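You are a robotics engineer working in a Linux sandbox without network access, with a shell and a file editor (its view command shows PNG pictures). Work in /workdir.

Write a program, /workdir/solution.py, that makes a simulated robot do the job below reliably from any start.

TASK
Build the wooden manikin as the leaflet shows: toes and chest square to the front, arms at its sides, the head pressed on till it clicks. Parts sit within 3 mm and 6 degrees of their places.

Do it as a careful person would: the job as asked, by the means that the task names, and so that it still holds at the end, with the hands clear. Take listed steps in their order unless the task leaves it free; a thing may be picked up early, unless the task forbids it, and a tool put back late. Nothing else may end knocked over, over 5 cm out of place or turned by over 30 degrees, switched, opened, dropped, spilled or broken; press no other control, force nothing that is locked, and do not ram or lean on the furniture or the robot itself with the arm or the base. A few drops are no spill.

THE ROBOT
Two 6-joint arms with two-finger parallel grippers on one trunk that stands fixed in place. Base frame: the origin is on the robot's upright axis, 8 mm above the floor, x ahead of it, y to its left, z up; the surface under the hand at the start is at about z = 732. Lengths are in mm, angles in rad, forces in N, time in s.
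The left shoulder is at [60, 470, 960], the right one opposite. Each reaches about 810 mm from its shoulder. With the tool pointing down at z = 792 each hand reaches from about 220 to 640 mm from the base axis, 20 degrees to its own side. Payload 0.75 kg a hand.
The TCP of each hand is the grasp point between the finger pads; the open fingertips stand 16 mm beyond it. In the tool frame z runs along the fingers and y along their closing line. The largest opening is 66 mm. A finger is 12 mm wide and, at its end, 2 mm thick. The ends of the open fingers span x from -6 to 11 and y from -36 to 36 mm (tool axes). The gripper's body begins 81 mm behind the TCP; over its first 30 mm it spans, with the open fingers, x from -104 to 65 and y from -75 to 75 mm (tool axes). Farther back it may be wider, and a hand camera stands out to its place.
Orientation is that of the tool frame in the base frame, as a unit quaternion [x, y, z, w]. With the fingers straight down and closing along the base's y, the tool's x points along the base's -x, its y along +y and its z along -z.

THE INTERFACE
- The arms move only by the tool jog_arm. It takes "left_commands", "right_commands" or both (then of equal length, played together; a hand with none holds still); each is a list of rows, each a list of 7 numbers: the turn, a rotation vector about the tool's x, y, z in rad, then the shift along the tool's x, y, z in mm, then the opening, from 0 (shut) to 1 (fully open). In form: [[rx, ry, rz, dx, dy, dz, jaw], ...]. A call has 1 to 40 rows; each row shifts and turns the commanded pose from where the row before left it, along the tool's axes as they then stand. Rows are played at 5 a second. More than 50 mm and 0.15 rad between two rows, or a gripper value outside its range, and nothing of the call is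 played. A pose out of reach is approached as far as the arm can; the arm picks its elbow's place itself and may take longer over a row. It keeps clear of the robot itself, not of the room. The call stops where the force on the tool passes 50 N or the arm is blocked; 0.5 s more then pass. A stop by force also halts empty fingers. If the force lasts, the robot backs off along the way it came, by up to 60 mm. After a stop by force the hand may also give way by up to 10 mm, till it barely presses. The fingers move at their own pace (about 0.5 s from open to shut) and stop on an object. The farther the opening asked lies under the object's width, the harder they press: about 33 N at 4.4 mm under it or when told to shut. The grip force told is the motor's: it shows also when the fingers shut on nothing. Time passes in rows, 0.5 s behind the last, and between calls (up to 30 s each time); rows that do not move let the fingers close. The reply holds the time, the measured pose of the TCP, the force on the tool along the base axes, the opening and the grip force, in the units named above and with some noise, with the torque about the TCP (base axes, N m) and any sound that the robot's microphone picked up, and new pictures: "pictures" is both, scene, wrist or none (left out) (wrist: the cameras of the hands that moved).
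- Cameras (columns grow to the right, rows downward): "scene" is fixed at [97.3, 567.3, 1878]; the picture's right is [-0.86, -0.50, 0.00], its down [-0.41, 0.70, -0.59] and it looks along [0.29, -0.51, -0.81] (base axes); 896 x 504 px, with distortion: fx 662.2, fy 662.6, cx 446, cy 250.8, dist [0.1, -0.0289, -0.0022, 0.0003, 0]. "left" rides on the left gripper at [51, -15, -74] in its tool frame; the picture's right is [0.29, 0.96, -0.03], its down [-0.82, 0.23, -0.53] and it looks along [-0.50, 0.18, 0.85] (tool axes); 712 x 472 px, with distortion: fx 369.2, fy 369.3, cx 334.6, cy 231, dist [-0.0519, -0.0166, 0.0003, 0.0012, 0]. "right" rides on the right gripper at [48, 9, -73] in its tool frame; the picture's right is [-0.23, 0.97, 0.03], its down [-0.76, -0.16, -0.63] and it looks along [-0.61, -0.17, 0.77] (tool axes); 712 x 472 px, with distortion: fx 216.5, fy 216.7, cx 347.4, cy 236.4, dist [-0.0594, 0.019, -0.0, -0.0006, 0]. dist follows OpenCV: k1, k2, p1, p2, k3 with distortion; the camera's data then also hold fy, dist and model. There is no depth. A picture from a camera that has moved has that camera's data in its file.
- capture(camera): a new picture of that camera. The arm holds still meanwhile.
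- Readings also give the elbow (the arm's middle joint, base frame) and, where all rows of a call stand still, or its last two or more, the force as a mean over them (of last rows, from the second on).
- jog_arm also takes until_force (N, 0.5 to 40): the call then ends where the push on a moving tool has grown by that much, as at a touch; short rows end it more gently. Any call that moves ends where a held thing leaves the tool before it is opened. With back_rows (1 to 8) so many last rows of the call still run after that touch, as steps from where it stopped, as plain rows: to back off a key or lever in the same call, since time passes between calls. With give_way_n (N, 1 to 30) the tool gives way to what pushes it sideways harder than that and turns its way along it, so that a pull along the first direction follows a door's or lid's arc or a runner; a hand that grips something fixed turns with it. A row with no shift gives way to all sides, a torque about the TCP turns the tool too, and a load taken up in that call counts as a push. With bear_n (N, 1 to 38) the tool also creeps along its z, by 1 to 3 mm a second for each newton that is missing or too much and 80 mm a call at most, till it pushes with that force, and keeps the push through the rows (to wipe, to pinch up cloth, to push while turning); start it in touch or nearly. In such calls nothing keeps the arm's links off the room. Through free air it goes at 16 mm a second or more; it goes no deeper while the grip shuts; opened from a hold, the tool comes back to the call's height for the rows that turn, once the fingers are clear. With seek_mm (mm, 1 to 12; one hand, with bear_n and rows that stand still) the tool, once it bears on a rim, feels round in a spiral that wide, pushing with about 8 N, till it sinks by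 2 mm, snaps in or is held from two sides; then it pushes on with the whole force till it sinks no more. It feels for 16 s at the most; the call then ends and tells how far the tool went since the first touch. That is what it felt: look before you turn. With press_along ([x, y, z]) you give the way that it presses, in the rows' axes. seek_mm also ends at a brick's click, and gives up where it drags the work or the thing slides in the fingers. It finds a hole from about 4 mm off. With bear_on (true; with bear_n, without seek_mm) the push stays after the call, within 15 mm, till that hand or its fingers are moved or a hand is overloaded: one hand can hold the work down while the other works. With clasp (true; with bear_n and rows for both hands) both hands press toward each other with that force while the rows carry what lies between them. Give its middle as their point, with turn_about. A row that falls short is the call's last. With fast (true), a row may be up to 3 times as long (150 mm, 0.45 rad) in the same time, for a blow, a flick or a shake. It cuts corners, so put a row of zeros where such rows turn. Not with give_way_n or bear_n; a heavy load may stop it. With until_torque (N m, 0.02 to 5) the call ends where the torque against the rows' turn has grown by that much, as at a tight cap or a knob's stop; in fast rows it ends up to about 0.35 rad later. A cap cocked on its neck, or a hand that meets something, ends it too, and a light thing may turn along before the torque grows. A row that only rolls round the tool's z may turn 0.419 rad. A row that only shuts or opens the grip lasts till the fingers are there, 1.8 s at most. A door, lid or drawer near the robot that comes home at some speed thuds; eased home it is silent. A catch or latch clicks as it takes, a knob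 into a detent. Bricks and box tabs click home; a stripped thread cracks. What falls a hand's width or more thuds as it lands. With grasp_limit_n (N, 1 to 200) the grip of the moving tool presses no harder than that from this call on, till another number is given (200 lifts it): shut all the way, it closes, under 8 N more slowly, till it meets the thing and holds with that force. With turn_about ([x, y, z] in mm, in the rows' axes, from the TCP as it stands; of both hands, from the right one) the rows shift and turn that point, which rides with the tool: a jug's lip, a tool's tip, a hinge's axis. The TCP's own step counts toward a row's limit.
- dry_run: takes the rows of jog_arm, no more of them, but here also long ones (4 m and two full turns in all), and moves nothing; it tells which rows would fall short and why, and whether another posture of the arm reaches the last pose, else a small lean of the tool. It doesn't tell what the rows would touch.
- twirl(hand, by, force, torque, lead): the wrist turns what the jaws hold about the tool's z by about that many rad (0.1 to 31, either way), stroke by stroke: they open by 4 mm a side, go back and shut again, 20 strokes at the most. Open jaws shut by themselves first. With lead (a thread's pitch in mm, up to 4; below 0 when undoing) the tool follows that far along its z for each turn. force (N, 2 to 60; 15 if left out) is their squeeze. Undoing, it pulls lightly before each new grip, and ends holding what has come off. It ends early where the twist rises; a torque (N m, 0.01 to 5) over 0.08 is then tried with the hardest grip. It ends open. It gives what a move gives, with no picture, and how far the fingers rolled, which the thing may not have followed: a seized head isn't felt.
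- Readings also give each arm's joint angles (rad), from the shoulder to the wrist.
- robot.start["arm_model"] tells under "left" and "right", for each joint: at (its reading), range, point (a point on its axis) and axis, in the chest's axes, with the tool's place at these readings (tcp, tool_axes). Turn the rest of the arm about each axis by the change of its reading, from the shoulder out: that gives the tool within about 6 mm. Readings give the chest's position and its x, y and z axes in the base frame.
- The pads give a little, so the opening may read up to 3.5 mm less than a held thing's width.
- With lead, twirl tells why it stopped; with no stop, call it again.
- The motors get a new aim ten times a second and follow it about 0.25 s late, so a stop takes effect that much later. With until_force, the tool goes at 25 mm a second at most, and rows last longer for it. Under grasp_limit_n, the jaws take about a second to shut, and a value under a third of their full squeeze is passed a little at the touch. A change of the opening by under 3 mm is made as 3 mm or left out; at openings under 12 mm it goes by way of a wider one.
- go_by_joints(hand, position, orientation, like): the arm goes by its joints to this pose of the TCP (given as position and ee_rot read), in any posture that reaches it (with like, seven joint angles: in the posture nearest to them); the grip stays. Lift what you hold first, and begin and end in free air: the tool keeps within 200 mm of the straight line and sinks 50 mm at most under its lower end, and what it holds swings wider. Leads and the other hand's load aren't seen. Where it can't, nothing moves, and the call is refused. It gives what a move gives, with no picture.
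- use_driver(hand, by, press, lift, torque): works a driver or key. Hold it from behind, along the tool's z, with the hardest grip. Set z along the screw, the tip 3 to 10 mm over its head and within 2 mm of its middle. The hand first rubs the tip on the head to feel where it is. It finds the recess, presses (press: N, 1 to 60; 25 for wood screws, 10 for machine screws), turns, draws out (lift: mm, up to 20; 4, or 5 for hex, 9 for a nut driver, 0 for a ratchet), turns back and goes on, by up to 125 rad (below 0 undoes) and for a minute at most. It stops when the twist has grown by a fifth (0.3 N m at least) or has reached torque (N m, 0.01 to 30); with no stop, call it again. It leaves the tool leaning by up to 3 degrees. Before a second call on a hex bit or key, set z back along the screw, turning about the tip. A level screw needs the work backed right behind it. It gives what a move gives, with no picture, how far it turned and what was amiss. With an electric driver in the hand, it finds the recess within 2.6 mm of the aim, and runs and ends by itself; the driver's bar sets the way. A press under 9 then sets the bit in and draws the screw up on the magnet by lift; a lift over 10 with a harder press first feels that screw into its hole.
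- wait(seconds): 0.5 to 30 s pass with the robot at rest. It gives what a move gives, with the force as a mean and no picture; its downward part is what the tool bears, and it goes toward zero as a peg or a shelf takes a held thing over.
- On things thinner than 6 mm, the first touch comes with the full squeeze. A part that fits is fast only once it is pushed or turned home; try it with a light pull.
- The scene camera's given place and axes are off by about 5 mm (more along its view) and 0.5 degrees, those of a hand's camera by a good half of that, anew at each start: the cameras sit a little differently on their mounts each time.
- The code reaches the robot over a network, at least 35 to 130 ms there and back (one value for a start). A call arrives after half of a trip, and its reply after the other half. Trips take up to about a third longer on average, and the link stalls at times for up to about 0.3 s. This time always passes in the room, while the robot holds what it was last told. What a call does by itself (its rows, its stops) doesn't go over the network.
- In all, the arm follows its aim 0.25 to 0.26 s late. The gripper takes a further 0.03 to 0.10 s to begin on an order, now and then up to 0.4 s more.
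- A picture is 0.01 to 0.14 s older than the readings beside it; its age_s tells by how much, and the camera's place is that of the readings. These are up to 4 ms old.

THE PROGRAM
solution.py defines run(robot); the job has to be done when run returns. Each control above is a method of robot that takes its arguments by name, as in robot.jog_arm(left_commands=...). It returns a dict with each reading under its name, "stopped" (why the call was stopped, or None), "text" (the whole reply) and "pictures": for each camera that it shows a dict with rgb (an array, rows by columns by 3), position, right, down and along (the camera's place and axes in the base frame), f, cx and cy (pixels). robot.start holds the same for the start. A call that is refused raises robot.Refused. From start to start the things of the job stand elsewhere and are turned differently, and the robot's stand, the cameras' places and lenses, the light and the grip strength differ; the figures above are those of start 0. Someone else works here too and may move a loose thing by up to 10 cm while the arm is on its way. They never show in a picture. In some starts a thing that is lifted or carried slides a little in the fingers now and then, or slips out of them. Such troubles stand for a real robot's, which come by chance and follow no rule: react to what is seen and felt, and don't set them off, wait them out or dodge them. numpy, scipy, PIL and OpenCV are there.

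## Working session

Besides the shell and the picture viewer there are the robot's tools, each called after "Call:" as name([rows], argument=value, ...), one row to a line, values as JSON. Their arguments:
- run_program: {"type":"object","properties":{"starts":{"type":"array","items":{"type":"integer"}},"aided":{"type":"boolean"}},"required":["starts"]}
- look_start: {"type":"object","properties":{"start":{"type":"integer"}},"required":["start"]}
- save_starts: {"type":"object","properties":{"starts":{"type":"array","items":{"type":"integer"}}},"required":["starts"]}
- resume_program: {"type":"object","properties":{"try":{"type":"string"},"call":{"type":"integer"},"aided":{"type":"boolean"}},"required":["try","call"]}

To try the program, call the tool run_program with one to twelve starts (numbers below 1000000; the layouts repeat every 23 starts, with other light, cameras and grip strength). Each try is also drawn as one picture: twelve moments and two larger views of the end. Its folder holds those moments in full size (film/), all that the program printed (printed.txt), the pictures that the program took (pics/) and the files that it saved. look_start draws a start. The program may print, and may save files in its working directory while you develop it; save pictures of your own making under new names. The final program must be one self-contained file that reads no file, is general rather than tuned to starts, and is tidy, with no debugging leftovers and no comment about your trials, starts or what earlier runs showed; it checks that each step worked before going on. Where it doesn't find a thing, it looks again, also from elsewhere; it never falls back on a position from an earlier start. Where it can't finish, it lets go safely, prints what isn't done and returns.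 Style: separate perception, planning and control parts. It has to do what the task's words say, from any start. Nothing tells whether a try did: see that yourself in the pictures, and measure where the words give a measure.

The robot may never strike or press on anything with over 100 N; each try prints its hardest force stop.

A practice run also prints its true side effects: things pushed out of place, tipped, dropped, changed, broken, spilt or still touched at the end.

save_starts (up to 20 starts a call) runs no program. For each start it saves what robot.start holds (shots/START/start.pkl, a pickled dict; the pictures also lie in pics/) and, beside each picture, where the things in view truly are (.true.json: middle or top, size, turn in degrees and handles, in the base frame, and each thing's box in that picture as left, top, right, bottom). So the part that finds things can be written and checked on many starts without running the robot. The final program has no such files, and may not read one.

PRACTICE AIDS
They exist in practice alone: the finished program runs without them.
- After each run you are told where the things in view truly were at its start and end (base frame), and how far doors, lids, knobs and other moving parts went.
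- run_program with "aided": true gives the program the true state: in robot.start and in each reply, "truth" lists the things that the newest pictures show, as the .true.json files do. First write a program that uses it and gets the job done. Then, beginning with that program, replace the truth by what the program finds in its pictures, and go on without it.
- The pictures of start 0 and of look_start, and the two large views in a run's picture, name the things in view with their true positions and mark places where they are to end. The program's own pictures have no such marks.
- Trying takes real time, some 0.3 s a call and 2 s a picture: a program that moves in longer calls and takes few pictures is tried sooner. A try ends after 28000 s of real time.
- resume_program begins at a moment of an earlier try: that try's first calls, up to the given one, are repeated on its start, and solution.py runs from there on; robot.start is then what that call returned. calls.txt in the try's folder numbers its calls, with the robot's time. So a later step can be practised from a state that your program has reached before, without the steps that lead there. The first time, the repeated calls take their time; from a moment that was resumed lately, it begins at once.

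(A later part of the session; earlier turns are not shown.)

```bash
cd /workdir && sed -n '1,/^class Scene/p' src/34_finding.py; sed -n '111,$p' src/32_fitting.py
```

```text
# ======================================================================================
# Perception: finding the things
# ======================================================================================

WORK_X, WORK_Y, WORK_Z = (180.0, 800.0), (-520.0, 360.0), (700.0, 800.0)


def map_points(step, height=0.0, x=WORK_X, y=WORK_Y):
    return np.stack(np.meshgrid(np.arange(*x, step), np.arange(*y, step), [height], indexing="ij"), axis=-1)[:, :, 0]


def quantile(stack, share, least=3):
    """A quantile over the first axis that skips NaN; it is NaN where too few values are left."""
    stack = np.sort(stack, axis=0)
    count = np.isfinite(stack).sum(axis=0)
    value = np.take_along_axis(stack, np.round(share * np.maximum(count - 1, 0)).astype(int)[None], axis=0)[0]
    return np.where(count >= least, value, np.nan)


def best_views(views, point, count):
    """The views that show a point largest, from directions that differ."""
    left = [view for view in views if view.shows(view.project(point), 25) and not hidden(view.eye, point[None], view.hands)[0]]
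    chosen = []

    def merit(view):
        apart = min([angle_between(view.eye - point, other.eye - point) for other in chosen], default=1.0)
        return min(apart, 0.5) * view.f / length(view.eye - point)

    while left and len(chosen) < count:
        chosen.append(max(left, key=merit))
        left.remove(chosen[-1])
    return chosen


def tones(rgb):
    """Brightness, warmth and pinkness, as logarithms."""
    red, green, blue = np.moveaxis(np.log(rgb.astype(np.float32) + 8), -1, 0)
    return np.stack([(red + green + blue) / 3, red - blue, red + blue - 2 * green], axis=-1)


class Survey:
    """Views of the work area from all sides, with their colours matched to one another."""

    def __init__(self, views):
        self.views = views
        self.clear = {view: self.clear_of_robot(view) for view in views}
        self.casts = dict.fromkeys(views, 0.0)
        stack = self.tones_at(map_points(8.0, np.mean(WORK_Z)), views)
        gaps = (stack - quantile(stack, 0.5)).reshape(len(views), -1, 3)
        self.casts = dict(zip(views, np.nan_to_num(quantile(gaps.swapaxes(0, 1), 0.5))))

    @staticmethod
    def clear_of_robot(view):
        robot = cv2.morphologyEx((view.rgb.max(axis=2) < 45).astype(np.uint8), cv2.MORPH_OPEN, np.ones((9, 9)))
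        for finger in fingers(round(view.width)):
            pixels = view.project(apply(view.tool, coarse_skin(finger)))
            cv2.fillConvexPoly(robot, cv2.convexHull(pixels[length(pixels) < 1500].astype(np.int32)), 1)
        return 1 - cv2.dilate(robot, np.ones((7, 7)))

    def gather(self, view, image, points):
        """What an image made from a view holds at a grid of points; NaN where the view can't tell."""
        pixels = view.project(points.astype(np.float32))
        values = sample(image, pixels).astype(np.float32)
        values[~view.shows(pixels) | (sample(self.clear[view], pixels) == 0)] = np.nan
        return values

    def tones_at(self, points, views):
        return np.array([tones(self.gather(view, cv2.blur(view.rgb, (3, 3)), points)) - self.casts[view] for view in views])

    def top_view(self, points):
        return quantile(self.tones_at(points, self.views), 0.5)


def find_board(survey):
    """The board is a warm rectangle on the grey table, sharpest at its true height."""
    def rectangle(height, yaws, scales):
        warmth = np.nan_to_num(survey.top_view(map_points(4.0, height))[..., 1])
        warmth = np.clip(warmth, *np.quantile(warmth, [0.3, 0.95])).astype(np.float32)
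        found = []
        for yaw in yaws:
            points = apply(shift([np.mean(WORK_X), np.mean(WORK_Y), height]) @ spin(yaw),
                           map_points(4.0, 0, (-520, 520), (-400, 400)))
            upright = sample(warmth, (points[..., 1::-1] - [WORK_Y[0], WORK_X[0]]) / 4)
            for scale in scales:
                size = 2 * np.round(np.array(BOARD[1::-1]) * scale / 4 - 0.5).astype(int) + 1
                inner, whole, outer = (cv2.boxFilter(upright, -1, tuple(size + grow), normalize=False) for grow in (-4, 0, 4))
                contrast = (whole - inner) / (size.sum() - 4) - (outer - whole) / (size.sum() + 4)
                contrast = contrast[60:-60, 35:-35]
                found.append((contrast.max(), yaw, scale, points[60:-60, 35:-35].reshape(-1, 3)[contrast.argmax()]))
        return max(found, key=lambda entry: entry[0])

    scales = np.arange(0.88, 1.13, 0.016)
    _, yaw, _, _ = rectangle(np.mean(WORK_Z), np.arange(-np.pi, 0, 2 * DEG), scales[::3])
    _, yaw, scale, top = max((rectangle(height, yaw + np.arange(-2, 3) * DEG, scales) for height in np.arange(*WORK_Z, 7.0)),
                             key=lambda entry: entry[0])
    ways = [Thing("board", scale, shift(top - UP * BOARD[2] * scale) @ spin(yaw + turn)) for turn in (0, np.pi)]
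    for board in ways:
        fit({board: doubt(0.005, 0.01, 3, 4, 0.015)}, survey.views, reaches=(10.0, 2.9))
    board = max(ways, key=lambda one: one.support)
    if board.support < 0.35:
        raise Trouble("the board is not seen")
    return board


def dark_discs(survey, board):
    """The likeliest places of a disc of the plinth's size that is darker and redder than the board."""
    points = map_points(3.0, board.at(0, 0, 20)[2, 3])
    wood = np.nanmedian(survey.top_view(apply(board.at(0, 0, BOARD[2]), map_points(8.0, 0, (-200, 200), (-100, 100)))), axis=(0, 1))
    gap = np.nan_to_num(survey.top_view(points) - wood)
    odd = (np.clip(length(gap * [1, 2, 3]) / 0.3, 0, 1) * (gap[..., 1] > -0.12)).astype(np.float32)
    radii = length(map_points(3.0, 0, (-93, 94), (-93, 94))) / (62 * board.scale)
    inside, ring = (radii > 0.7) & (radii < 1.05), (radii > 1.05) & (radii < 1.33)
    score = cv2.filter2D(odd, -1, inside / inside.sum() - ring / ring.sum())
    peaks = score == ndimage.maximum_filter(score, 7)
    return points[peaks][np.argsort(-score[peaks])[:5]]


def find_plinth(survey, board, riders=()):
    """The plinth is the dark disc whose white label marks the front.

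    The riders are the parts that are built on it, with their poses in its frame.
    """
    scale, turns = board.scale, full_turn(120)
    patch = map_points(3.0, HEIGHT["plinth"], (-19.5, 20), (-46.5, -36)).reshape(-1, 3) * scale
    for place in dark_discs(survey, board):
        views = best_views(survey.views, place, 16)
        disc = Thing("disc", scale, shift(place - 12 * scale * UP))
        fit({disc: doubt(0.08, 0, 3, 4)}, views, reaches=(10.0, 5.0, 2.5))
        whiteness = np.nan_to_num(survey.top_view(apply(disc.pose @ spin(turns), patch)) @ [1, -1, 0]).mean(axis=1)
        plinth = Thing("plinth", scale, disc.pose @ spin(turns[whiteness.argmax()]))
        fit({plinth: doubt(0.02, 0.05, 1, 1)}, views, [replace(part, pose=plinth.pose @ part.pose) for part in riders])
        if plinth.support > 0.45:
            return plinth
    raise Trouble("the plinth is not seen")


def over_board(board, points, margin=0.0):
    return np.all(np.abs(apply(inverse(board.pose), points)[..., :2]) < np.multiply(BOARD[:2], board.scale) + margin, axis=-1)


def over_plinth(plinth, points, margin=0.0):
    return length((points - plinth.middle)[..., :2]) < 62 * plinth.scale + margin


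def on_ground(board, plinth, points):
    """The places on the table, the board or the plinth that lie straight under or over points."""
    height = np.select([over_plinth(plinth, points), over_board(board, points)],
                       [plinth.at(0, 0, HEIGHT["plinth"])[2, 3], board.at(0, 0, BOARD[2])[2, 3]], board.pose[2, 3])
    return np.concatenate([points[..., :2], height[..., None]], axis=-1)


def woodiness(survey, board, plinth, points):
    """For a grid of points, from 0 to 1: do nearly all views show a part's pale wood there?"""
    samples = on_ground(board, plinth, apply(board.pose, map_points(8.0, 0, (-310, 310), (-190, 190))))
    regions = [~over_board(board, samples, 10) & ~over_plinth(plinth, samples, 10),
               over_board(board, samples, -10) & ~over_plinth(plinth, samples, 10), over_plinth(plinth, samples, -10)]
    seen = survey.tones_at(samples, survey.views).transpose(1, 2, 0, 3)
    grounds = np.array([quantile(seen[region], 0.5, 30) for region in regions]).swapaxes(0, 1)
    votes = []
    for view, (table, wood, dark) in zip(survey.views, np.where(np.isnan(grounds), quantile(grounds, 0.5, 1), grounds)):
        tone = survey.tones_at(points, [view])[0]
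        behind = view.eye + (points - view.eye) * (plinth.middle[2] - 8 - view.eye[2]) / (points[..., 2:] - view.eye[2])
        warm = 1.5 * (tone[..., 1] - table[1]) / (wood[1] - table[1]) - 0.3
        unlike_board = length(np.maximum((tone - wood - [0.2, 0, 0]) / [0.15, 0.12, -0.1], 0)) - 0.2
        unlike_plinth = (tone - dark) @ [4, 0, -6] - 1
        unlike = np.select([over_plinth(plinth, behind, 8), over_board(board, behind, 8)], [unlike_plinth, unlike_board], 1)
        votes.append(np.clip(np.minimum(warm, unlike), 0, 1).astype(np.float32))
    return np.nan_to_num(quantile(np.array(votes), 0.25))


def guess_parts(survey, board, plinth, names):
    """Places and attitudes in which the named parts would fill the space that looks like wood."""
    step = 2.5
    columns = on_ground(board, plinth, map_points(step))
    occupied = np.maximum(*(woodiness(survey, board, plinth, columns + UP * z) for z in (6, 16))) > 0.4
    occupied &= over_board(board, columns, 130)
    near = ndimage.binary_dilation(occupied, iterations=3)
    space = np.zeros((*near.shape, 34), np.float32)
    origin = np.array([WORK_X[0], WORK_Y[0], board.pose[2, 3]])
    cells = columns[near][:, None] * [1, 1, 0] + np.outer(origin[2] + step * np.arange(33), UP)
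    space[near, :-1] = woodiness(survey, board, plinth, cells) * (cells[..., 2] > columns[near][:, 2:] - 1)
    guesses, chance = [], np.random.default_rng(0)
    for name in names:
        shape = kit_shape(name, board.scale)
        inside, around = shape.filling, shape.layer(3.0, 12.0, 4.0)
        weight = 8 * len(around) / len(inside)
        probes = np.concatenate([chance.choice(inside, 150), chance.choice(around, 400)])
        for rest in resting_poses(name, board.scale):
            poses = spin(full_turn(1 if name in ROUND_PARTS and abs(rest[2, 2]) > 0.99 else 24)) @ rest
            overlap = np.zeros((len(poses), *near.shape))
            for row, pose in zip(overlap, poses):
                offsets = apply(pose, probes)
                values = space.take(np.round((columns[occupied] - origin) / step).astype(int) @ space.strides // 4
                                    + np.round(offsets / step).astype(int)[:, None] @ space.strides // 4, mode="clip")
                row[occupied] = values[:150].mean(axis=0) / (1 + weight * (values * (offsets[:, 2:] > 3))[150:].mean(axis=0))
            best = overlap.max(axis=0)
            for i, j in np.argwhere((best == ndimage.maximum_filter(best, 11)) & (best > 0.25)):
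                guesses.append(Thing(name, board.scale, shift(columns[i, j]) @ poses[overlap[:, i, j].argmax()], best[i, j]))
    return sorted(guesses, key=lambda guess: -guess.support)


def resting_doubt(part, board):
    """A part that reaches over the board's edge may lean; one that lies may have rolled."""
    corners = over_board(board, apply(part.pose, part.shape.corners))
    if abs(part.pose[2, 2]) > 0.98:
        return doubt(0.03, 0.2, 2.5, 1.0)
    return doubt(0.2, 0.2, 2.5, 1.2 if corners.all() or not corners.any() else 3.5)


def count_of(name, things):
    return sum(thing.name == name for thing in things)


def overlapping(one, other):
    return length(one.middle - other.middle) < 130 and any(
        np.mean(b.shape.distance(apply(inverse(b.pose) @ a.pose, a.shape.filling)) < 0) > 0.1 for a, b in ((one, other), (other, one)))


def find_parts(survey, board, plinth, names, known, perched):
    """Finds as many as it can of the named parts, apart from the things that are known already.

    Parts may rest anywhere, or sit on a pin as one of the perched guesses does. Where an outline
    fits only poorly, it tries again from turned and shifted guesses.
    """
    seeds = guess_parts(survey, board, plinth, sorted(set(names)))
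    places, fullness = np.reshape([seed.middle for seed in seeds], (-1, 3)), np.array([seed.support for seed in seeds])
    seeds = [seed for seed in seeds if seed.support > max(0.35, 0.62 * fullness[length(places - seed.middle) < 30].max())]
    seeds += perched
    merit, found, chance = {}, [], np.random.default_rng(0)
    for attempt in range(4):
        sure = [part for part in found if part.support > 0.55]
        guesses = [seed for seed in seeds if count_of(seed.name, sure) < names.count(seed.name)
                   and not any(overlapping(seed, thing) for thing in sure + known)]
        if attempt and guesses:
            odds = np.array([seed.support for seed in guesses]) ** 4
            guesses = chance.choice(guesses, 60, p=odds / odds.sum())
        for seed in guesses:
            guess = replace(seed)
            guess.adjust(doubt(0, np.pi, 6, 0) * chance.uniform(-1, 1, 7) * (attempt > 0))
            fit({guess: resting_doubt(guess, board)}, best_views(survey.views, guess.middle, 8), [board, plinth])
            merit[guess] = guess.support + 0.15 * seed.support
        found = []
        for guess in sorted(merit, key=merit.get, reverse=True):
            if (guess.support > 0.4 and count_of(guess.name, found) < names.count(guess.name)
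                    and not any(overlapping(guess, thing) for thing in found + known)):
                found.append(guess)
    for part in found:
        fit({part: resting_doubt(part, board)}, best_views(survey.views, part.middle, 14), [board, plinth, *found, *known], (2.5,))
    return found


def find_leaflet(marks, board):
    """Points on the leaflet: the slanting plane beside the board that holds the most landmarks."""
    table = board.pose[2, 3]
    marks = marks[~over_board(board, marks, 10) & over_board(board, marks, 350) & (marks[:, 2] > table + 10)]
    if len(marks) < 20:
        return np.zeros((0, 3))
    a, b, c = np.random.default_rng(0).choice(marks, (3, 500))
    normals = unit(np.cross(b - a, c - a))
    close = np.abs(marks @ normals.T - np.sum(normals * a, axis=1)) < 5
    sheet = marks[close[:, np.argmax(close.sum(axis=0) * (length(normals[:, :2]) > 0.5))]]
    middle = sheet.mean(axis=0)
    normal = np.linalg.svd(sheet - middle, full_matrices=False)[2][2]
    across = unit(np.cross(UP, normal))
    frame = pose_of(np.array([across, np.cross(normal, across), normal]).T, middle)
    flat = apply(inverse(frame), sheet)
    (left, low, _), (right, high, _) = flat.min(axis=0), flat.max(axis=0)
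    points = apply(frame, map_points(8.0, 0, (left - 45, right + 50), (low - 60, high + 50)).reshape(-1, 3))
    return points[points[:, 2] > table]


def find_clutter(survey, board, things, marks):
    """Points on top of whatever else lies beside the board.

    The first set covers all that is unlike the table, shadows too; the second only what is plain.
    """
    points = map_points(4.0, board.pose[2, 3] + 20)
    stack = survey.tones_at(points, survey.views)
    table = np.nanmedian(stack[:, over_board(board, points, 90) & ~over_board(board, points, 10)], axis=(0, 1))
    odd = np.nan_to_num(quantile(length((stack - table) / [0.2, 0.12, 0.12]), 0.5), nan=np.inf)
    kit = cKDTree(np.concatenate([apply(one.pose, one.shape.skin) for one in things])[:, :2])

    def elsewhere(places):
        return ~over_board(board, places, 25) & (apply(inverse(board.pose), places)[..., 1] > -110) & (kit.query(places[..., :2])[0] > 40)

    wide, plain = (ndimage.binary_opening((odd > level) & elsewhere(points)) for level in (0.9, 4.0))
    peaks = thinned(marks[elsewhere(marks) & (np.abs(marks[:, 2] - points[0, 0, 2] - 75) < 35)], 25.0)
    peaks = (peaks[:, None] + map_points(10.0, 0, (-20, 21), (-20, 21)).reshape(-1, 3)).reshape(-1, 3)
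    return (np.concatenate([thinned(points[ndimage.binary_dilation(wide, iterations=3)], 8.0) + 48 * UP, peaks]),
            thinned(points[ndimage.binary_erosion(plain, iterations=4)], 8.0) + 38 * UP)


class Scene:


def fit_from(poses, thing, spread, views, others):
    """Fits a thing from each of several poses and keeps the result that is borne out best, favouring the first."""
    twins = [replace(thing, pose=pose) for pose in poses]
    for twin in twins:
        fit({twin: spread}, views, [one for one in others if one is not thing])
    best = max(twins, key=lambda twin: twin.support * twin.in_sight / (twin.in_sight + 10) + 0.05 * (twin is twins[0]))
    thing.pose, thing.support, thing.in_sight = best.pose, best.support, best.in_sight


def is_gone(thing, views, others):
    """Whether the views show clearly that a thing is not where it was."""
    twin = replace(thing)
    fit_from([thing.pose], twin, doubt(0.01, 0.03, 1.0, 0.5), views, [one for one in others if one is not thing])
    return twin.in_sight > 40 and twin.support < 0.3
```

```bash
cd /workdir; ls; wc -l src/*.py; ls runs | tail -20
```

```text
build.sh
old
pics
r.sh
runs
shots
solution.py
src
start0
tmp
   149 src/00_head.py
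    99 src/10_kinematics.py
   164 src/20_shapes.py
   107 src/22_manikin.py
   168 src/30_views.py
   128 src/32_fitting.py
   327 src/34_finding.py
   133 src/40_planning.py
   422 src/42_grips.py
   288 src/50_control.py
   313 src/52_handling.py
   268 src/60_job.py
   101 src/dev.py
    20 src/e12.py
    23 src/e13.py
    30 src/x1.py
    21 src/x10.py
    22 src/x2.py
    10 src/x3.py
     3 src/x4.py
    13 src/x5.py
    15 src/x6.py
    16 src/x7.py
     8 src/x8.py
    18 src/x9.py
     7 src/xt.py
  2873 total
048_start230
048_start231
049_start230
050_start230
051_start230
052_start230
053_start230
054_start230
055_start235
055_start237
055_start239
055_start240
056_start241
056_start242
056_start247
056_start271
057_start249
057_start250
057_start251
057_start252
```

```bash
cd /workdir; cat src/00_head.py src/10_kinematics.py src/40_planning.py
```

```text
"""Builds the wooden manikin with two arms.

The program calibrates both arms from their own pictures, finds the board, the plinth and the
parts by fitting their shapes to those pictures, and then threads one part after the other onto
its pin while the free hand watches from the side.

Sections: geometry, kinematics, shapes, perception, planning, control, the job.
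Lengths are in mm and angles in rad; a pose is a 4 x 4 matrix in the base frame.
"""
import contextlib
import functools
import itertools
from collections import Counter, namedtuple
from dataclasses import dataclass, replace

import cv2
import numpy as np
from scipy import ndimage
from scipy.optimize import lsq_linear
from scipy.spatial import ConvexHull, cKDTree
from scipy.spatial.transform import Rotation

SIDES = ("left", "right")
UP = np.array([0.0, 0.0, 1.0])
DEG = np.pi / 180


class Trouble(Exception):
    """A step did not work out; the message tells what was seen or felt."""


class NoWay(Trouble):
    """No free way was found, and nothing has moved."""


def first(entry):
    return entry[0]


# ======================================================================================
# Geometry
# ======================================================================================

def unit(v):
    v = np.asarray(v, float)
    return v / np.maximum(np.linalg.norm(v, axis=-1, keepdims=True), 1e-12)


def length(v):
    return np.linalg.norm(v, axis=-1)


def angle_between(a, b):
    return np.arccos(np.clip(np.sum(unit(a) * unit(b), axis=-1), -1, 1))


def wrap(angle, period=2 * np.pi):
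    return (angle + period / 2) % period - period / 2


def about(axis, angle):
    """Rotation matrices about the coordinate axis 0, 1 or 2."""
    angle = np.asarray(angle, float)
    i, j = (axis + 1) % 3, (axis + 2) % 3
    out = np.zeros(angle.shape + (3, 3))
    out[..., axis, axis] = 1
    out[..., i, i] = out[..., j, j] = np.cos(angle)
    out[..., j, i] = np.sin(angle)
    out[..., i, j] = -np.sin(angle)
    return out


def rotation(vector):
    return cv2.Rodrigues(np.array(vector, float))[0]


def rotation_vector(matrix):
    return Rotation.from_matrix(matrix).as_rotvec()


def swing(a, b):
    """The smallest rotation that takes direction a to direction b."""
    return rotation(unit(np.cross(a, b)) * angle_between(a, b))


def pose_of(turn=np.eye(3), place=(0, 0, 0)):
    turn, place = np.asarray(turn, float), np.asarray(place, float)
    out = np.zeros(np.broadcast_shapes(turn.shape[:-2], place.shape[:-1]) + (4, 4))
    out[..., :3, :3], out[..., :3, 3], out[..., 3, 3] = turn, place, 1
    return out


def shift(offset):
    return pose_of(place=offset)


def spin(angle):
    return pose_of(about(2, angle))


def pointing(azimuth, pitch, roll):
    """Tool poses that point along an azimuth and down by a pitch; at roll 0 the camera is below."""
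    return pose_of(about(2, azimuth) @ about(1, np.pi / 2 + np.asarray(pitch)) @ about(2, roll))


def combinations_of(*values):
    return [column.ravel() for column in np.meshgrid(*values, indexing="ij")]


def full_turn(count):
    return np.arange(count) * 2 * np.pi / count


def inverse(pose):
    back = np.swapaxes(pose[..., :3, :3], -1, -2)
    return pose_of(back, -(back @ pose[..., :3, 3:])[..., 0])


def apply(pose, points):
    """Points given in a pose's frame, in the outer frame; a stack of poses gives a stack."""
    if pose.ndim == 2:
        return points @ pose[:3, :3].T + pose[:3, 3]
    return points @ np.swapaxes(pose[..., :3, :3], -1, -2) + pose[..., None, :3, 3]


def nudged(pose, twist):
    """A pose turned about its own origin and shifted, both in base axes."""
    return pose_of(rotation(twist[:3]) @ pose[:3, :3], pose[:3, 3] + twist[3:])


def turned_by(pose, angle):
    return nudged(pose, np.r_[UP * angle, 0, 0, 0])


def twist_between(start, end):
    return np.r_[rotation_vector(end[:3, :3] @ start[:3, :3].T), end[:3, 3] - start[:3, 3]]


def heading(pose):
    return np.arctan2(pose[1, 0], pose[0, 0])


def straight_line(start, end, step, turn=0.05):
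    """Poses from just after start to end, at most one step and one turn apart."""
    twist = twist_between(start, end)
    count = max(1, int(np.ceil(max(length(twist[3:]) / step, length(twist[:3]) / turn))))
    return np.array([nudged(start, twist * (k + 1) / count) for k in range(count)])


# ======================================================================================
# Kinematics
# ======================================================================================

class Chain:
    """One arm: waist, shoulder, elbow and a three-joint wrist.

    Joint values are those that the motors read. The true angles differ from them by constant
    offsets, and the arm's foot stands a little off its place. The calibration finds both;
    "read" poses leave them out, as the robot itself does.
    """
    MOTORS = [0, 1, 3, 4, 5, 6]

    def __init__(self, model, chest):
        points = np.array(model["point"], float) + chest
        hand = np.sign(model["axis"][0][2])
        self.signs = np.array([hand, 1, 1, hand, 1, hand])
        self.low, self.high = np.sort(np.array(model["range"])[self.MOTORS].T * self.signs, axis=0)
        self.shoulder = points[1]
        self.upper = length(points[3] - points[1])
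        self.fore = length(points[5] - points[3])
        self.tool = length(np.array(model["tcp"]) + chest - points[5])
        self.crank = model["at"][3] - angle_between(points[3] - points[1], points[5] - points[3])
        self.offsets, self.foot = np.zeros(6), np.eye(4)

    def correct(self, offsets, twist):
        self.offsets = offsets.copy()
        self.foot = nudged(shift(self.shoulder), twist) @ shift(-self.shoulder)

    def from_reading(self, angles):
        return np.array(angles, float)[self.MOTORS] * self.signs

    def to_reading(self, q):
        return np.insert(q * self.signs, 2, 0.0).tolist()

    def read_frames(self, q):
        """Upper arm, forearm and tool; each link reaches along its frame's z."""
        waist = about(2, q[..., 0])
        upper, fore = waist @ about(1, q[..., 1] + self.crank), waist @ about(1, q[..., 1] + q[..., 2])
        tool = fore @ about(2, q[..., 3]) @ about(1, q[..., 4]) @ about(2, q[..., 5])
        elbow = self.shoulder + self.upper * upper[..., 2]
        tcp = elbow + self.fore * fore[..., 2] + self.tool * tool[..., 2]
        return pose_of(upper, self.shoulder), pose_of(fore, elbow), pose_of(tool, tcp)

    def frames(self, q):
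        return [self.foot @ frame for frame in self.read_frames(q + self.offsets)]

    def read_pose(self, q):
        return self.read_frames(q)[2]

    def pose(self, q):
        return self.foot @ self.read_pose(q + self.offsets)

    def load(self, q):
        """The torque of the arm's own weight at the shoulder, in N m."""
        return 6.4 * np.sin(q[..., 1] + self.crank) + 3.4 * np.sin(q[..., 1] + q[..., 2])

    def jacobian(self, q, point=(0, 0, 0)):
        """Turn of the tool and shift of a point in the tool's frame, for each joint (6 x 6)."""
        _, fore, tool = self.read_frames(q)
        wrist = apply(fore, UP * self.fore)
        axes = np.array([UP, fore[:3, 1], fore[:3, 1], fore[:3, 2], (fore @ spin(q[3]))[:3, 1], tool[:3, 2]])
        pivots = np.array([self.shoulder, self.shoulder, fore[:3, 3], wrist, wrist, wrist])
        return np.vstack([axes.T, np.cross(axes, apply(tool, np.asarray(point)) - pivots).T])

    def solve_read(self, pose):
        """Joint values for read poses, elbow up and wrist bent forward; NaN if out of reach."""
        wrist = pose[..., :3, 3] - self.tool * pose[..., :3, 2] - self.shoulder
        cosine = (length(wrist) ** 2 - self.upper ** 2 - self.fore ** 2) / (2 * self.upper * self.fore)
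        fold = np.where(np.abs(cosine) < 1, np.arccos(np.clip(cosine, -1, 1)), np.nan)
        waist = np.arctan2(wrist[..., 1], wrist[..., 0])
        shoulder = (np.arctan2(length(wrist[..., :2]), wrist[..., 2]) - self.crank
                    - np.arctan2(self.fore * np.sin(fold), self.upper + self.fore * np.cos(fold)))
        elbow = fold + self.crank
        rest = np.swapaxes(about(2, waist) @ about(1, shoulder + elbow), -1, -2) @ pose[..., :3, :3]
        return np.stack([waist, shoulder, elbow,
                         np.arctan2(rest[..., 1, 2], rest[..., 0, 2]),
                         np.arccos(np.clip(rest[..., 2, 2], -1, 1)),
                         np.arctan2(rest[..., 2, 1], -rest[..., 2, 0])], axis=-1)

    def solve(self, pose):
        return self.solve_read(inverse(self.foot) @ pose) - self.offsets

    def approach(self, q, pose):
        """The joint values within limits that come closest to a pose near the one at q."""
        low, high = np.maximum(self.low, [-9, -9, self.crank + 0.2, -9, 0.17, -9]) + 0.003, self.high - 0.003
        weight = np.repeat([30.0, 1.0], 3)
        for _ in range(2):
            rows = np.vstack([weight[:, None] * self.jacobian(q + self.offsets), 1.5 * np.eye(6)])
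            q = q + lsq_linear(rows, np.r_[weight * twist_between(self.pose(q), pose), np.zeros(6)], (low - q, high - q), "bvls").x
        return q

    def within_limits(self, q, margin=0.06):
        """Whether joints are in range, with elbow and wrist bent and the wrist off the waist's axis."""
        stretched = (q[..., 2] < self.crank + 0.2 + margin) | (q[..., 4] < 0.17 + margin)
        out = self.upper * np.sin(q[..., 1] + self.crank) + self.fore * np.sin(q[..., 1] + q[..., 2])
        return np.all((q > self.low + margin) & (q < self.high - margin), axis=-1) & ~stretched & (out > 120 + 200 * margin)


# ======================================================================================
# Planning: free space and views
# ======================================================================================

class Room:
    """What an arm has to keep clear of: points on things, the surface below and the trunk."""
    PLENTY, TRUNK_FRONT = 30.0, 120.0

    def __init__(self, points, floor):
        self.points, self.floor, self.tree = points, floor, cKDTree(points, balanced_tree=False)

    def beside(self, arm, q, width):
        """The same room with another arm in it."""
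        return Room(np.concatenate([self.points, arm_points(arm, q, width)]), self.floor)

    def gaps(self, solids, poses, least=-np.inf):
        """The smallest gap of solids at each of some poses; the search ends once one is under least."""
        poses = poses.reshape(-1, 4, 4)
        gaps = np.full(len(poses), self.PLENTY)
        for solid in solids:
            if solid not in LINK:
                corners = apply(poses, solid.corners)
                gaps = np.minimum(gaps, np.minimum(corners[..., 2] - self.floor(corners), corners[..., 0] - self.TRUNK_FRONT).min(axis=1))
            if np.any(gaps < least):
                break
            middles = cKDTree(apply(poses, solid.middle[None])[:, 0])
            pairs = middles.sparse_distance_matrix(self.tree, solid.radius + max(gaps.max(), 0), output_type="ndarray")
            for index in np.unique(pairs["i"]):
                near = self.points[pairs["j"][pairs["i"] == index]]
                gaps[index] = min(gaps[index], solid.distance((near - poses[index, :3, 3]) @ poses[index, :3, :3]).min())
        return gaps

    def arm_gaps(self, arm, path, front, least=-np.inf):
        """The gaps of an arm, with the given solids in front of its hand, along a joint path."""
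        upper, fore, tool = arm.chain.frames(path)
        gaps = self.gaps(front + hand_back(arm.mount), tool, least)
        if np.any(gaps < least):
            return gaps
        return np.minimum.reduce([gaps, self.gaps(LINK, upper, least), self.gaps(LINK, fore, least)])

    def is_free(self, arm, path, margin):
        return arm.chain.within_limits(path, 0.0).all() and np.all(self.arm_gaps(arm, path, arm.front, margin) >= margin)


def arm_points(arm, q, width):
    upper, fore, tool = arm.chain.frames(q)
    hand = fingers(round(min(width + PLAY, FULL_OPENING))) + hand_back(arm.mount)
    return np.concatenate([apply(pose, coarse_skin(solid)) for pose, solids in ((upper, LINK), (fore, LINK), (tool, hand)) for solid in solids])


def joint_path(waypoints, spacing=30.0):
    """Joint values about so many mm apart, straight in joint space from one waypoint to the next."""
    return np.concatenate([np.linspace(a, b, 2 + int(np.abs(b - a) @ [700, 700, 500, 200, 250, 110] / spacing))[1:]
                           for a, b in itertools.pairwise(waypoints)])


def find_route(arm, goal, room):
    """A joint path from where the arm is to the goal, going over or round what is in the way.

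    Ways up and out grow from both ends till two can be joined. The gap asked for is smaller near
    a tight end, and shrinks as the search goes on.
    """
    ends, chance = np.array([arm.q, goal]), np.random.default_rng(0)
    tight, places = room.arm_gaps(arm, ends, arm.front) - 2, arm.chain.pose(ends)[:, :3, 3]

    def is_open(start, end, care):
        path = joint_path([start, end], 30 * care)
        away = length(arm.chain.pose(path)[:, None, :3, 3] - places)
        gaps = (tight + 0.2 * np.maximum(away - 40, 0)).min(axis=1).clip(max=25)
        return room.is_free(arm, path, np.minimum(gaps, care * gaps))

    outward, inward = [[arm.q]], [[goal]]
    for attempt, care in enumerate(np.linspace(1, 0.3, 250)):
        if is_open(outward[-1][-1], inward[-1][-1], care):
            return joint_path(outward[-1] + inward[-1][::-1])
        lift, at_random = 0.1 * (1 + attempt % 6), attempt >= 18
        for ways in (outward, inward):
            way = ways[chance.integers(len(ways)) * (at_random and attempt % 5 < 2)]
            via = way[-1] + lift * ([0, -1, 0.4 * (attempt // 6 % 3), 0, 0, 0] + chance.normal(0, 0.5, 6) * at_random)
            via[4] = max(via[4], min(way[-1][4], 0.25))
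            if len(way) < 3 and is_open(way[-1], via, care):
                ways.append([*way, via])
    raise NoWay(f"the {arm.side} arm finds no free way")


def rest_posture(arm):
    return arm.chain.solve_read(shift(arm.chain.shoulder) @ spin(-0.25 * np.sign(arm.chain.shoulder[1]))
                                @ shift([250, 0, 120]) @ pointing(0, 1.4, 0))


def strain(arm, q, margin=0.06):
    """How awkward postures are; infinite for those that the arm can't take."""
    chain = arm.chain
    cost = (0.4 * q[..., 3] ** 2 + 4 * np.maximum(0.7 - q[..., 4], 0) + 3 * np.maximum(chain.crank + 0.7 - q[..., 2], 0)
            + 4 * np.maximum(0.3 - np.minimum(q - chain.low, chain.high - q), 0).sum(axis=-1))
    return np.where(chain.within_limits(q, margin) & (np.abs(q[..., 3]) < 2.5 - 5 * margin), cost, np.inf)


def shortest_tour(start, postures):
    tour, left = [start], list(postures)
    while left:
        tour.append(left.pop(int(np.argmin(np.abs(left - tour[-1]) @ [2, 2, 2, 1, 1, 1]))))
    return tour[1:]


def survey_postures(arm, targets, pitches, distances, room, chance):
    """One posture for each target that looks at it within the given ranges, all as unlike as can be."""
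    chosen, count = [], 400
    for target in targets:
        azimuth = np.arctan2(*(target - arm.chain.shoulder)[1::-1]) + chance.uniform(-1.5, 1.5, count)
        poses = (shift(target) @ pointing(azimuth, chance.uniform(*pitches, count), chance.uniform(-3, 3, count))
                 @ shift(np.outer(chance.uniform(*distances, count), [0.2, 0, -1])))
        q = arm.chain.solve(poses[(poses[:, 0, 3] > 180) & (np.abs(poses[:, 1, 3]) < 480)])
        q = q[strain(arm, q) < 3]
        if chosen:
            q = q[np.argsort(-length((q[:, None] - chosen) * [3, 2, 2, 1, 2, 0.5]).min(axis=1))]
        chosen += itertools.islice((one for one in q if room.is_free(arm, one, 29)), 1)
    return shortest_tour(arm.q, chosen)


def view_postures(arm, probes, covers, earlier, room):
    """Postures, best first, that show some points from near by, and not as the earlier eyes saw them."""
    target = probes.mean(axis=0)
    azimuth, pitch, roll, distance = combinations_of(full_turn(24), np.arange(0.0, 1.5, 0.2), full_turn(6), [55, 85, 125, 180, 280])
    poses = shift(target) @ pointing(azimuth, pitch, roll) @ shift(np.outer(distance, [0.3, 0, -1]))
    q, eyes = arm.chain.solve(poses), (poses @ arm.mount)[:, :3, 3]
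    rays = unit(eyes - target)
    merit = np.mean([~hidden(probe, eyes, covers) for probe in probes], axis=0) ** 2 * (rays[:, 2] > -0.1)
    merit *= (0.15 + np.min([length(np.cross(rays, unit(eye - target))) for eye in earlier] + [length(rays[:, :2])], axis=0))
    merit /= length(eyes - target) * (1 + 0.1 * strain(arm, q) + 0.03 * np.nansum(np.abs(q - arm.q), axis=1))
    return (q[index] for index in np.argsort(-merit) if merit[index] > 0 and room.is_free(arm, q[index], 22))
```

```bash
cd /workdir; cat src/50_control.py
```

```text
# ======================================================================================
# Control
# ======================================================================================

LIGHT_FORCE, GRIP_FORCE, FULL_FORCE = 4.0, 20.0, 200.0


class Arm:
    """Moves one arm in joint space and makes up for the sag and friction of its joints."""
    ROW_SHIFT, ROW_TURN, ROWS = 46.0, 0.14, 40
    SOFTNESS = np.array([4.0, 4.1, 4.5, 10.0, 9.0, 10.0]) * 1e-6    # rad for each N mm

    def __init__(self, rig, side):
        self.rig, self.side = rig, side
        start = rig.robot.start
        self.chain = Chain(start["arm_model"][side], np.array(start["chest position"], float))
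        self.held = None            # the thing in the fingers
        self.take_reading(start)
        self.jaw = float(np.clip(self.width / FULL_OPENING, 0, 1))
        self.way = np.ones(6)       # the direction in which each joint last moved
        self.command = None         # the commanded pose, when known
        self.aim = None             # its joint values
        self.mount = inverse(self.pose) @ View(start["pictures"][side], side).told

    def take_reading(self, reply):
        """Merges the coarse joint angles with the finer reading of the tool's pose."""
        side = self.side
        q = self.chain.from_reading(reply[f"{side}_joint angles"])
        read = pose_of(Rotation.from_quat(reply[f"{side}_ee_rot"]).as_matrix(), reply[f"{side}_position"])
        weight = 1 / np.repeat([7e-4, 0.1], 3)
        rows = np.vstack([weight[:, None] * self.chain.jacobian(q), np.eye(6) / 6e-4])
        gap = np.r_[weight * twist_between(self.chain.read_pose(q), read), np.zeros(6)]
        q += np.linalg.lstsq(rows, gap, rcond=None)[0]
        if self.held:
            self.held.pose = self.chain.pose(q) @ inverse(self.hold)
        self.q, self.width = q, reply[f"{side}_grip_width"]
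        self.force = np.array(reply.get(f"{side}_mean force", reply[f"{side}_ft_force"]), float)

    @property
    def pose(self):
        return self.chain.pose(self.q)

    @property
    def hold(self):
        """The tool's pose in the frame of the held thing."""
        return inverse(self.held.pose) @ self.pose

    @property
    def front(self):
        """The fingers and what they hold, in the tool's frame."""
        load = [solid.moved(inverse(self.hold)) for solid in self.held.shape.solids] if self.held else []
        return fingers(round(self.width)) + load

    @property
    def covers(self):
        """The arm as it may stand in a camera's way: poses, solids and margins."""
        _, fore, tool = self.chain.frames(self.q)
        return [(tool, fingers(round(self.width)) + hand_back(self.mount), 2.0), (fore, LINK, 0.0)]

    def lead(self, q, way):
        """How far the command has to be ahead of joints that move in the given directions."""
        load = self.chain.load(q)
        sag = np.array([0, 2.3 + 3.25 * load, 6.5, 0.5, 1.5, 0])
        friction = np.array([2.4, 7.2 + 1.85 * abs(load), 7.5, 3.5, 4.0, 3.0])
        weight = WEIGHT.get(self.held.name, 0.0) if self.held else 0.0
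        return (way * friction - sag) * 1e-3 + (weight and weight * self.SOFTNESS * self.chain.jacobian(q)[5])

    def anchor(self, q):
        """Goes to q by the robot's own joint move, after which the commanded pose is known."""
        self.way = np.where(np.abs(q - self.q) > 0.01, np.sign(q - self.q), 0)
        aim = q + self.lead(q, self.way)
        pose = self.chain.read_pose(aim)
        self.aim = None
        self.rig.call("go_by_joints", hand=self.side, position=pose[:3, 3].tolist(),
                      orientation=Rotation.from_matrix(pose[:3, :3]).as_quat().tolist(),
                      like=self.chain.to_reading(aim))
        self.aim, self.command = aim, pose

    def send(self, aims, **options):
        """Plays joint commands as rows, rounded as the robot rounds them."""
        rows = []
        for aim in aims:
            twist = twist_between(self.command, self.chain.read_pose(aim))
            size = max(length(twist[3:]) / self.ROW_SHIFT, length(twist[:3]) / self.ROW_TURN)
            count = 1 + int(size / (3 if options.get("fast") else 1))
            for pose in self.chain.read_pose(np.linspace(self.aim, aim, count + 1)[1:]):
                step = inverse(self.command) @ pose
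                turn, move = rotation_vector(step[:3, :3]).round(4), step[:3, 3].round(1)
                rows.append([*turn.tolist(), *move.tolist(), self.jaw])
                self.command = self.command @ pose_of(rotation(turn), move)
            self.aim = aim
        for first in range(0, len(rows), self.ROWS):
            reply = self.rig.call("jog_arm", **{f"{self.side}_commands": rows[first:first + self.ROWS]}, **options)
            if reply["stopped"]:
                self.aim, self.command, self.way = self.q.copy(), self.chain.read_pose(self.q), np.zeros(6)
                raise Trouble(f"the {self.side} arm {reply['stopped']}")

    def follow(self, path, take_up=False, **options):
        """Leads the joints through the given values.

        With take_up, joints that turn back first get a row of their own to overcome friction.
        """
        aims, last = [], self.q
        stray = self.aim - self.q - self.lead(self.q, self.way)
        for q in path:
            way = np.where(np.abs(q - last) > 1e-6, np.sign(q - last), self.way)
            stray = stray * np.exp(-np.abs(q - last).max() / 0.02)
            stray = np.where(way == self.way, stray, 0.0)
            if take_up and np.any(way[1:3] != self.way[1:3]):
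                aims.append(last + self.lead(last, 0.8 * way) + stray)
            aims.append(q + self.lead(q, way) + stray)
            self.way, last = way, q
        self.send(aims, **options)

    def travel(self, path):
        """Moves through free air along a joint path, slowly at its ends and corners."""
        path = np.array([self.q, *path])
        bends = angle_between(path[1:-1] - path[:-2], path[2:] - path[1:-1])
        places = []
        for start, end in itertools.pairwise([0, *1 + np.flatnonzero(bends > 0.3), len(path) - 1]):
            shares = np.linspace(0, 1, 4 + int((end - start) / (2.5 if self.held else 4.0)))[1:]
            places += list(start + (end - start) * shares ** 2 * (3 - 2 * shares))
        self.follow(np.array([np.interp(places, np.arange(len(path)), joint) for joint in path.T]).T, fast=True)
        if np.abs(self.q - path[-1]).max() > 0.06:
            self.anchor(path[-1])

    def slide(self, goal, step=3.0, **options):
        """Moves the tool along a straight line, as closely as the joints' limits allow."""
        path = np.array(list(itertools.accumulate(straight_line(self.pose, goal, step), self.chain.approach, initial=self.q)))
        rest = twist_between(self.chain.pose(path[-1]), goal)
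        if length(rest[3:]) > 5 or length(rest[:3]) > 0.2:
            raise Trouble(f"the {self.side} arm cannot follow a straight line there")
        idle = np.abs(path - self.q).max(axis=0) < 8e-4
        path[:, idle] = self.q[idle]
        self.follow(path[1:], take_up=True, **options)

    def miss(self, goal, point, axis):
        """How far a point of the tool is from its goal: across the axis, along it, and the turn."""
        gap = apply(goal, point) - apply(self.pose, point)
        along = gap @ axis
        return length(gap - along * axis), abs(along), length(twist_between(self.pose, goal)[:3])

    def settle(self, goal, point=(0, 0, 0), axis=UP, within=(0.5, 1.0, 0.012), tries=10):
        """Creeps to a pose in small steps, sparing joints that would have to turn back."""
        point = np.asarray(point, float)
        weight = np.zeros((6, 6))
        weight[:3, :3] = np.eye(3) / within[2]
        weight[3:, 3:] = np.eye(3) / within[0] + np.outer(axis, axis) * (1 / within[1] - 1 / within[0])
        for attempt in range(tries):
            if np.all(self.miss(goal, point, axis) < np.multiply(within, 1 + 0.13 * attempt)):
                break
            gap = weight @ np.r_[twist_between(self.pose, goal)[:3], apply(goal, point) - apply(self.pose, point)]
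            self.follow([self.q + self.best_step(weight @ self.chain.jacobian(self.q + self.chain.offsets, point), gap)])

    def best_step(self, effect, gap):
        """The joint step that leaves the least error, counting how roughly each joint answers."""
        onward, back = np.full(6, 5e-4), np.array([1.2, 4.0, 3.0, 1.5, 1.5, 1.5]) * 1e-3
        best = (np.inf, None)
        for moving in itertools.product((False, True), repeat=6):
            moving = np.array(moving)
            if moving.any():
                step = np.zeros(6)
                step[moving] = np.linalg.lstsq(effect[:, moving], gap, rcond=None)[0]
                rough = moving * (np.where(step * self.way > 0, onward, back) + 0.05 * np.abs(step))
                cost = np.sum((gap - effect @ step) ** 2) + np.sum((effect * rough) ** 2)
                best = min(best, (cost, step), key=lambda entry: entry[0])
        return best[1]

    def roll(self, angle):
        """Turns the last joint and no other."""
        self.send(self.aim + np.outer(np.linspace(0, angle, 4)[1:], np.eye(6)[5]))
        self.way = np.r_[self.way[:5], np.sign(angle)]

    def push_down(self, start, point, force):
        """Winds the joints up, so that a point of the tool pushes straight down, plumb under where it started."""
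        sunk = (apply(self.pose, point) - apply(start, point)) * UP
        q = self.chain.approach(self.q, shift(sunk) @ start)
        aim = q + self.lead(q, self.way) - force * self.SOFTNESS * self.chain.jacobian(q + self.chain.offsets, point)[5]
        self.send([*np.linspace(self.aim, aim, 4)[1:], aim])

    def relax(self):
        """Takes the strain out of joints that are held up."""
        self.way = np.zeros(6)
        self.send(np.linspace(self.aim, self.q + self.lead(self.q, self.way), 6)[1:])

    def set_jaw(self, width, force=FULL_FORCE):
        self.jaw = float(np.clip(width / FULL_OPENING, 0, 1))
        self.send([self.aim, self.aim], grasp_limit_n=force)


class Rig:
    """The robot in its scene: moves the arms clear of all things and takes pictures with them."""

    def __init__(self, robot):
        self.robot, self.scene = robot, None
        self.clicked = False        # whether the microphone has picked up a click
        self.arms = [Arm(self, side) for side in SIDES]
        self.chance = np.random.default_rng(0)

    def call(self, name, **arguments):
        try:
            reply = getattr(self.robot, name)(**arguments)
        except self.robot.Refused as refusal:
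            raise Trouble(f"{name} was refused: {refusal}") from refusal
        self.clicked |= any(sound in str(reply.get("heard")) for sound in ("click", "snap"))
        if "left_position" in reply:
            for arm in self.arms:
                arm.take_reading(reply)
        return reply

    def other(self, arm):
        return self.arms[1 - self.arms.index(arm)]

    def room(self, arm, without=None):
        other = self.other(arm)
        return Room(self.scene.obstacles(without or arm.held), self.scene.floor).beside(other, other.q, other.width)

    def rooms(self, part):
        return {arm: self.room(arm, part) for arm in self.arms}

    def go(self, arm, q):
        if not arm.chain.within_limits(q, 0.0):
            raise Trouble(f"the {arm.side} arm cannot reach there")
        if np.abs(arm.q - q).max() > 0.01:
            arm.travel(find_route(arm, q, self.room(arm)))

    def rest(self, *arms):
        for arm in arms:
            if np.abs(arm.q - rest_posture(arm)).max() > 0.04:
                self.go(arm, rest_posture(arm))
                arm.anchor(rest_posture(arm))
            if arm.jaw < 1 and not arm.held:
                arm.set_jaw(FULL_OPENING)

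    def look(self, arm):
        self.call("wait", seconds=0.5)
        view = View(self.call("capture", camera=arm.side)["pictures"][arm.side], arm.side, arm.q, arm.width)
        view.place_on(arm.chain, arm.mount)
        view.other_hand = self.other(arm).covers
        return view

    def look_at(self, arm, thing, eye, count, also=()):
        """Views of a thing, and also of some points, from other sides than an eye has and than each other."""
        probes = np.array([*apply(thing.pose, self.chance.choice(thing.shape.filling, 6)), *also])
        covers = [(one.pose, one.shape.solids, -2.0) for one in self.scene.things if one is not thing] + self.other(arm).covers
        views = []
        for _ in range(count):
            postures = view_postures(arm, probes, covers, [eye] + [view.eye for view in views], self.room(arm))
            for q in itertools.islice(postures, 0, 40, 10):
                with contextlib.suppress(NoWay):
                    self.go(arm, q)
                    views.append(self.look(arm))
                    break
        return views

    def watch(self, arm, thing, also=()):
        """Views of a thing: one from the hand that works on it, and two from the other hand."""
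        own = self.look(arm)
        views = [own, *self.look_at(self.other(arm), thing, own.eye, 2, also)]
        self.rest(self.other(arm))
        return views

    def tour(self, targets, pitches, distances, room):
        """Views of the targets by one arm after the other."""
        views = []
        for arm in self.arms:
            own = room.beside(self.other(arm), self.other(arm).q, FULL_OPENING)
            for q in survey_postures(arm, targets, pitches, distances, own, self.chance):
                with contextlib.suppress(NoWay):
                    arm.travel(find_route(arm, q, own))
                    views.append(self.look(arm))
            arm.travel(find_route(arm, rest_posture(arm), own))
        return views

    def overview(self, columns):
        """Views of the whole work area, taken from well above all that may be there."""
        targets = np.array(combinations_of([370, 490, 610], np.linspace(-330, 170, columns), [np.mean(WORK_Z)])).T
        points = block((680, 700), WORK_Y, (900, 1030)).skin(20)
        if self.scene:
            points = np.concatenate([points, self.scene.obstacles()])
        return self.tour(targets, (0.6, 1.6), (220, 380), Room(points, lambda places: WORK_Z[1] + 125))

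    def side_views(self, count):
        """Views from postures like those in which the arms will work on the figure."""
        targets = self.scene.plinth.middle + self.chance.uniform([-60, -120, 50], [60, 120, 260], (count, 3))
        return self.tour(targets, (0.0, 0.8), (60, 200), Room(self.scene.obstacles(), self.scene.floor))
```

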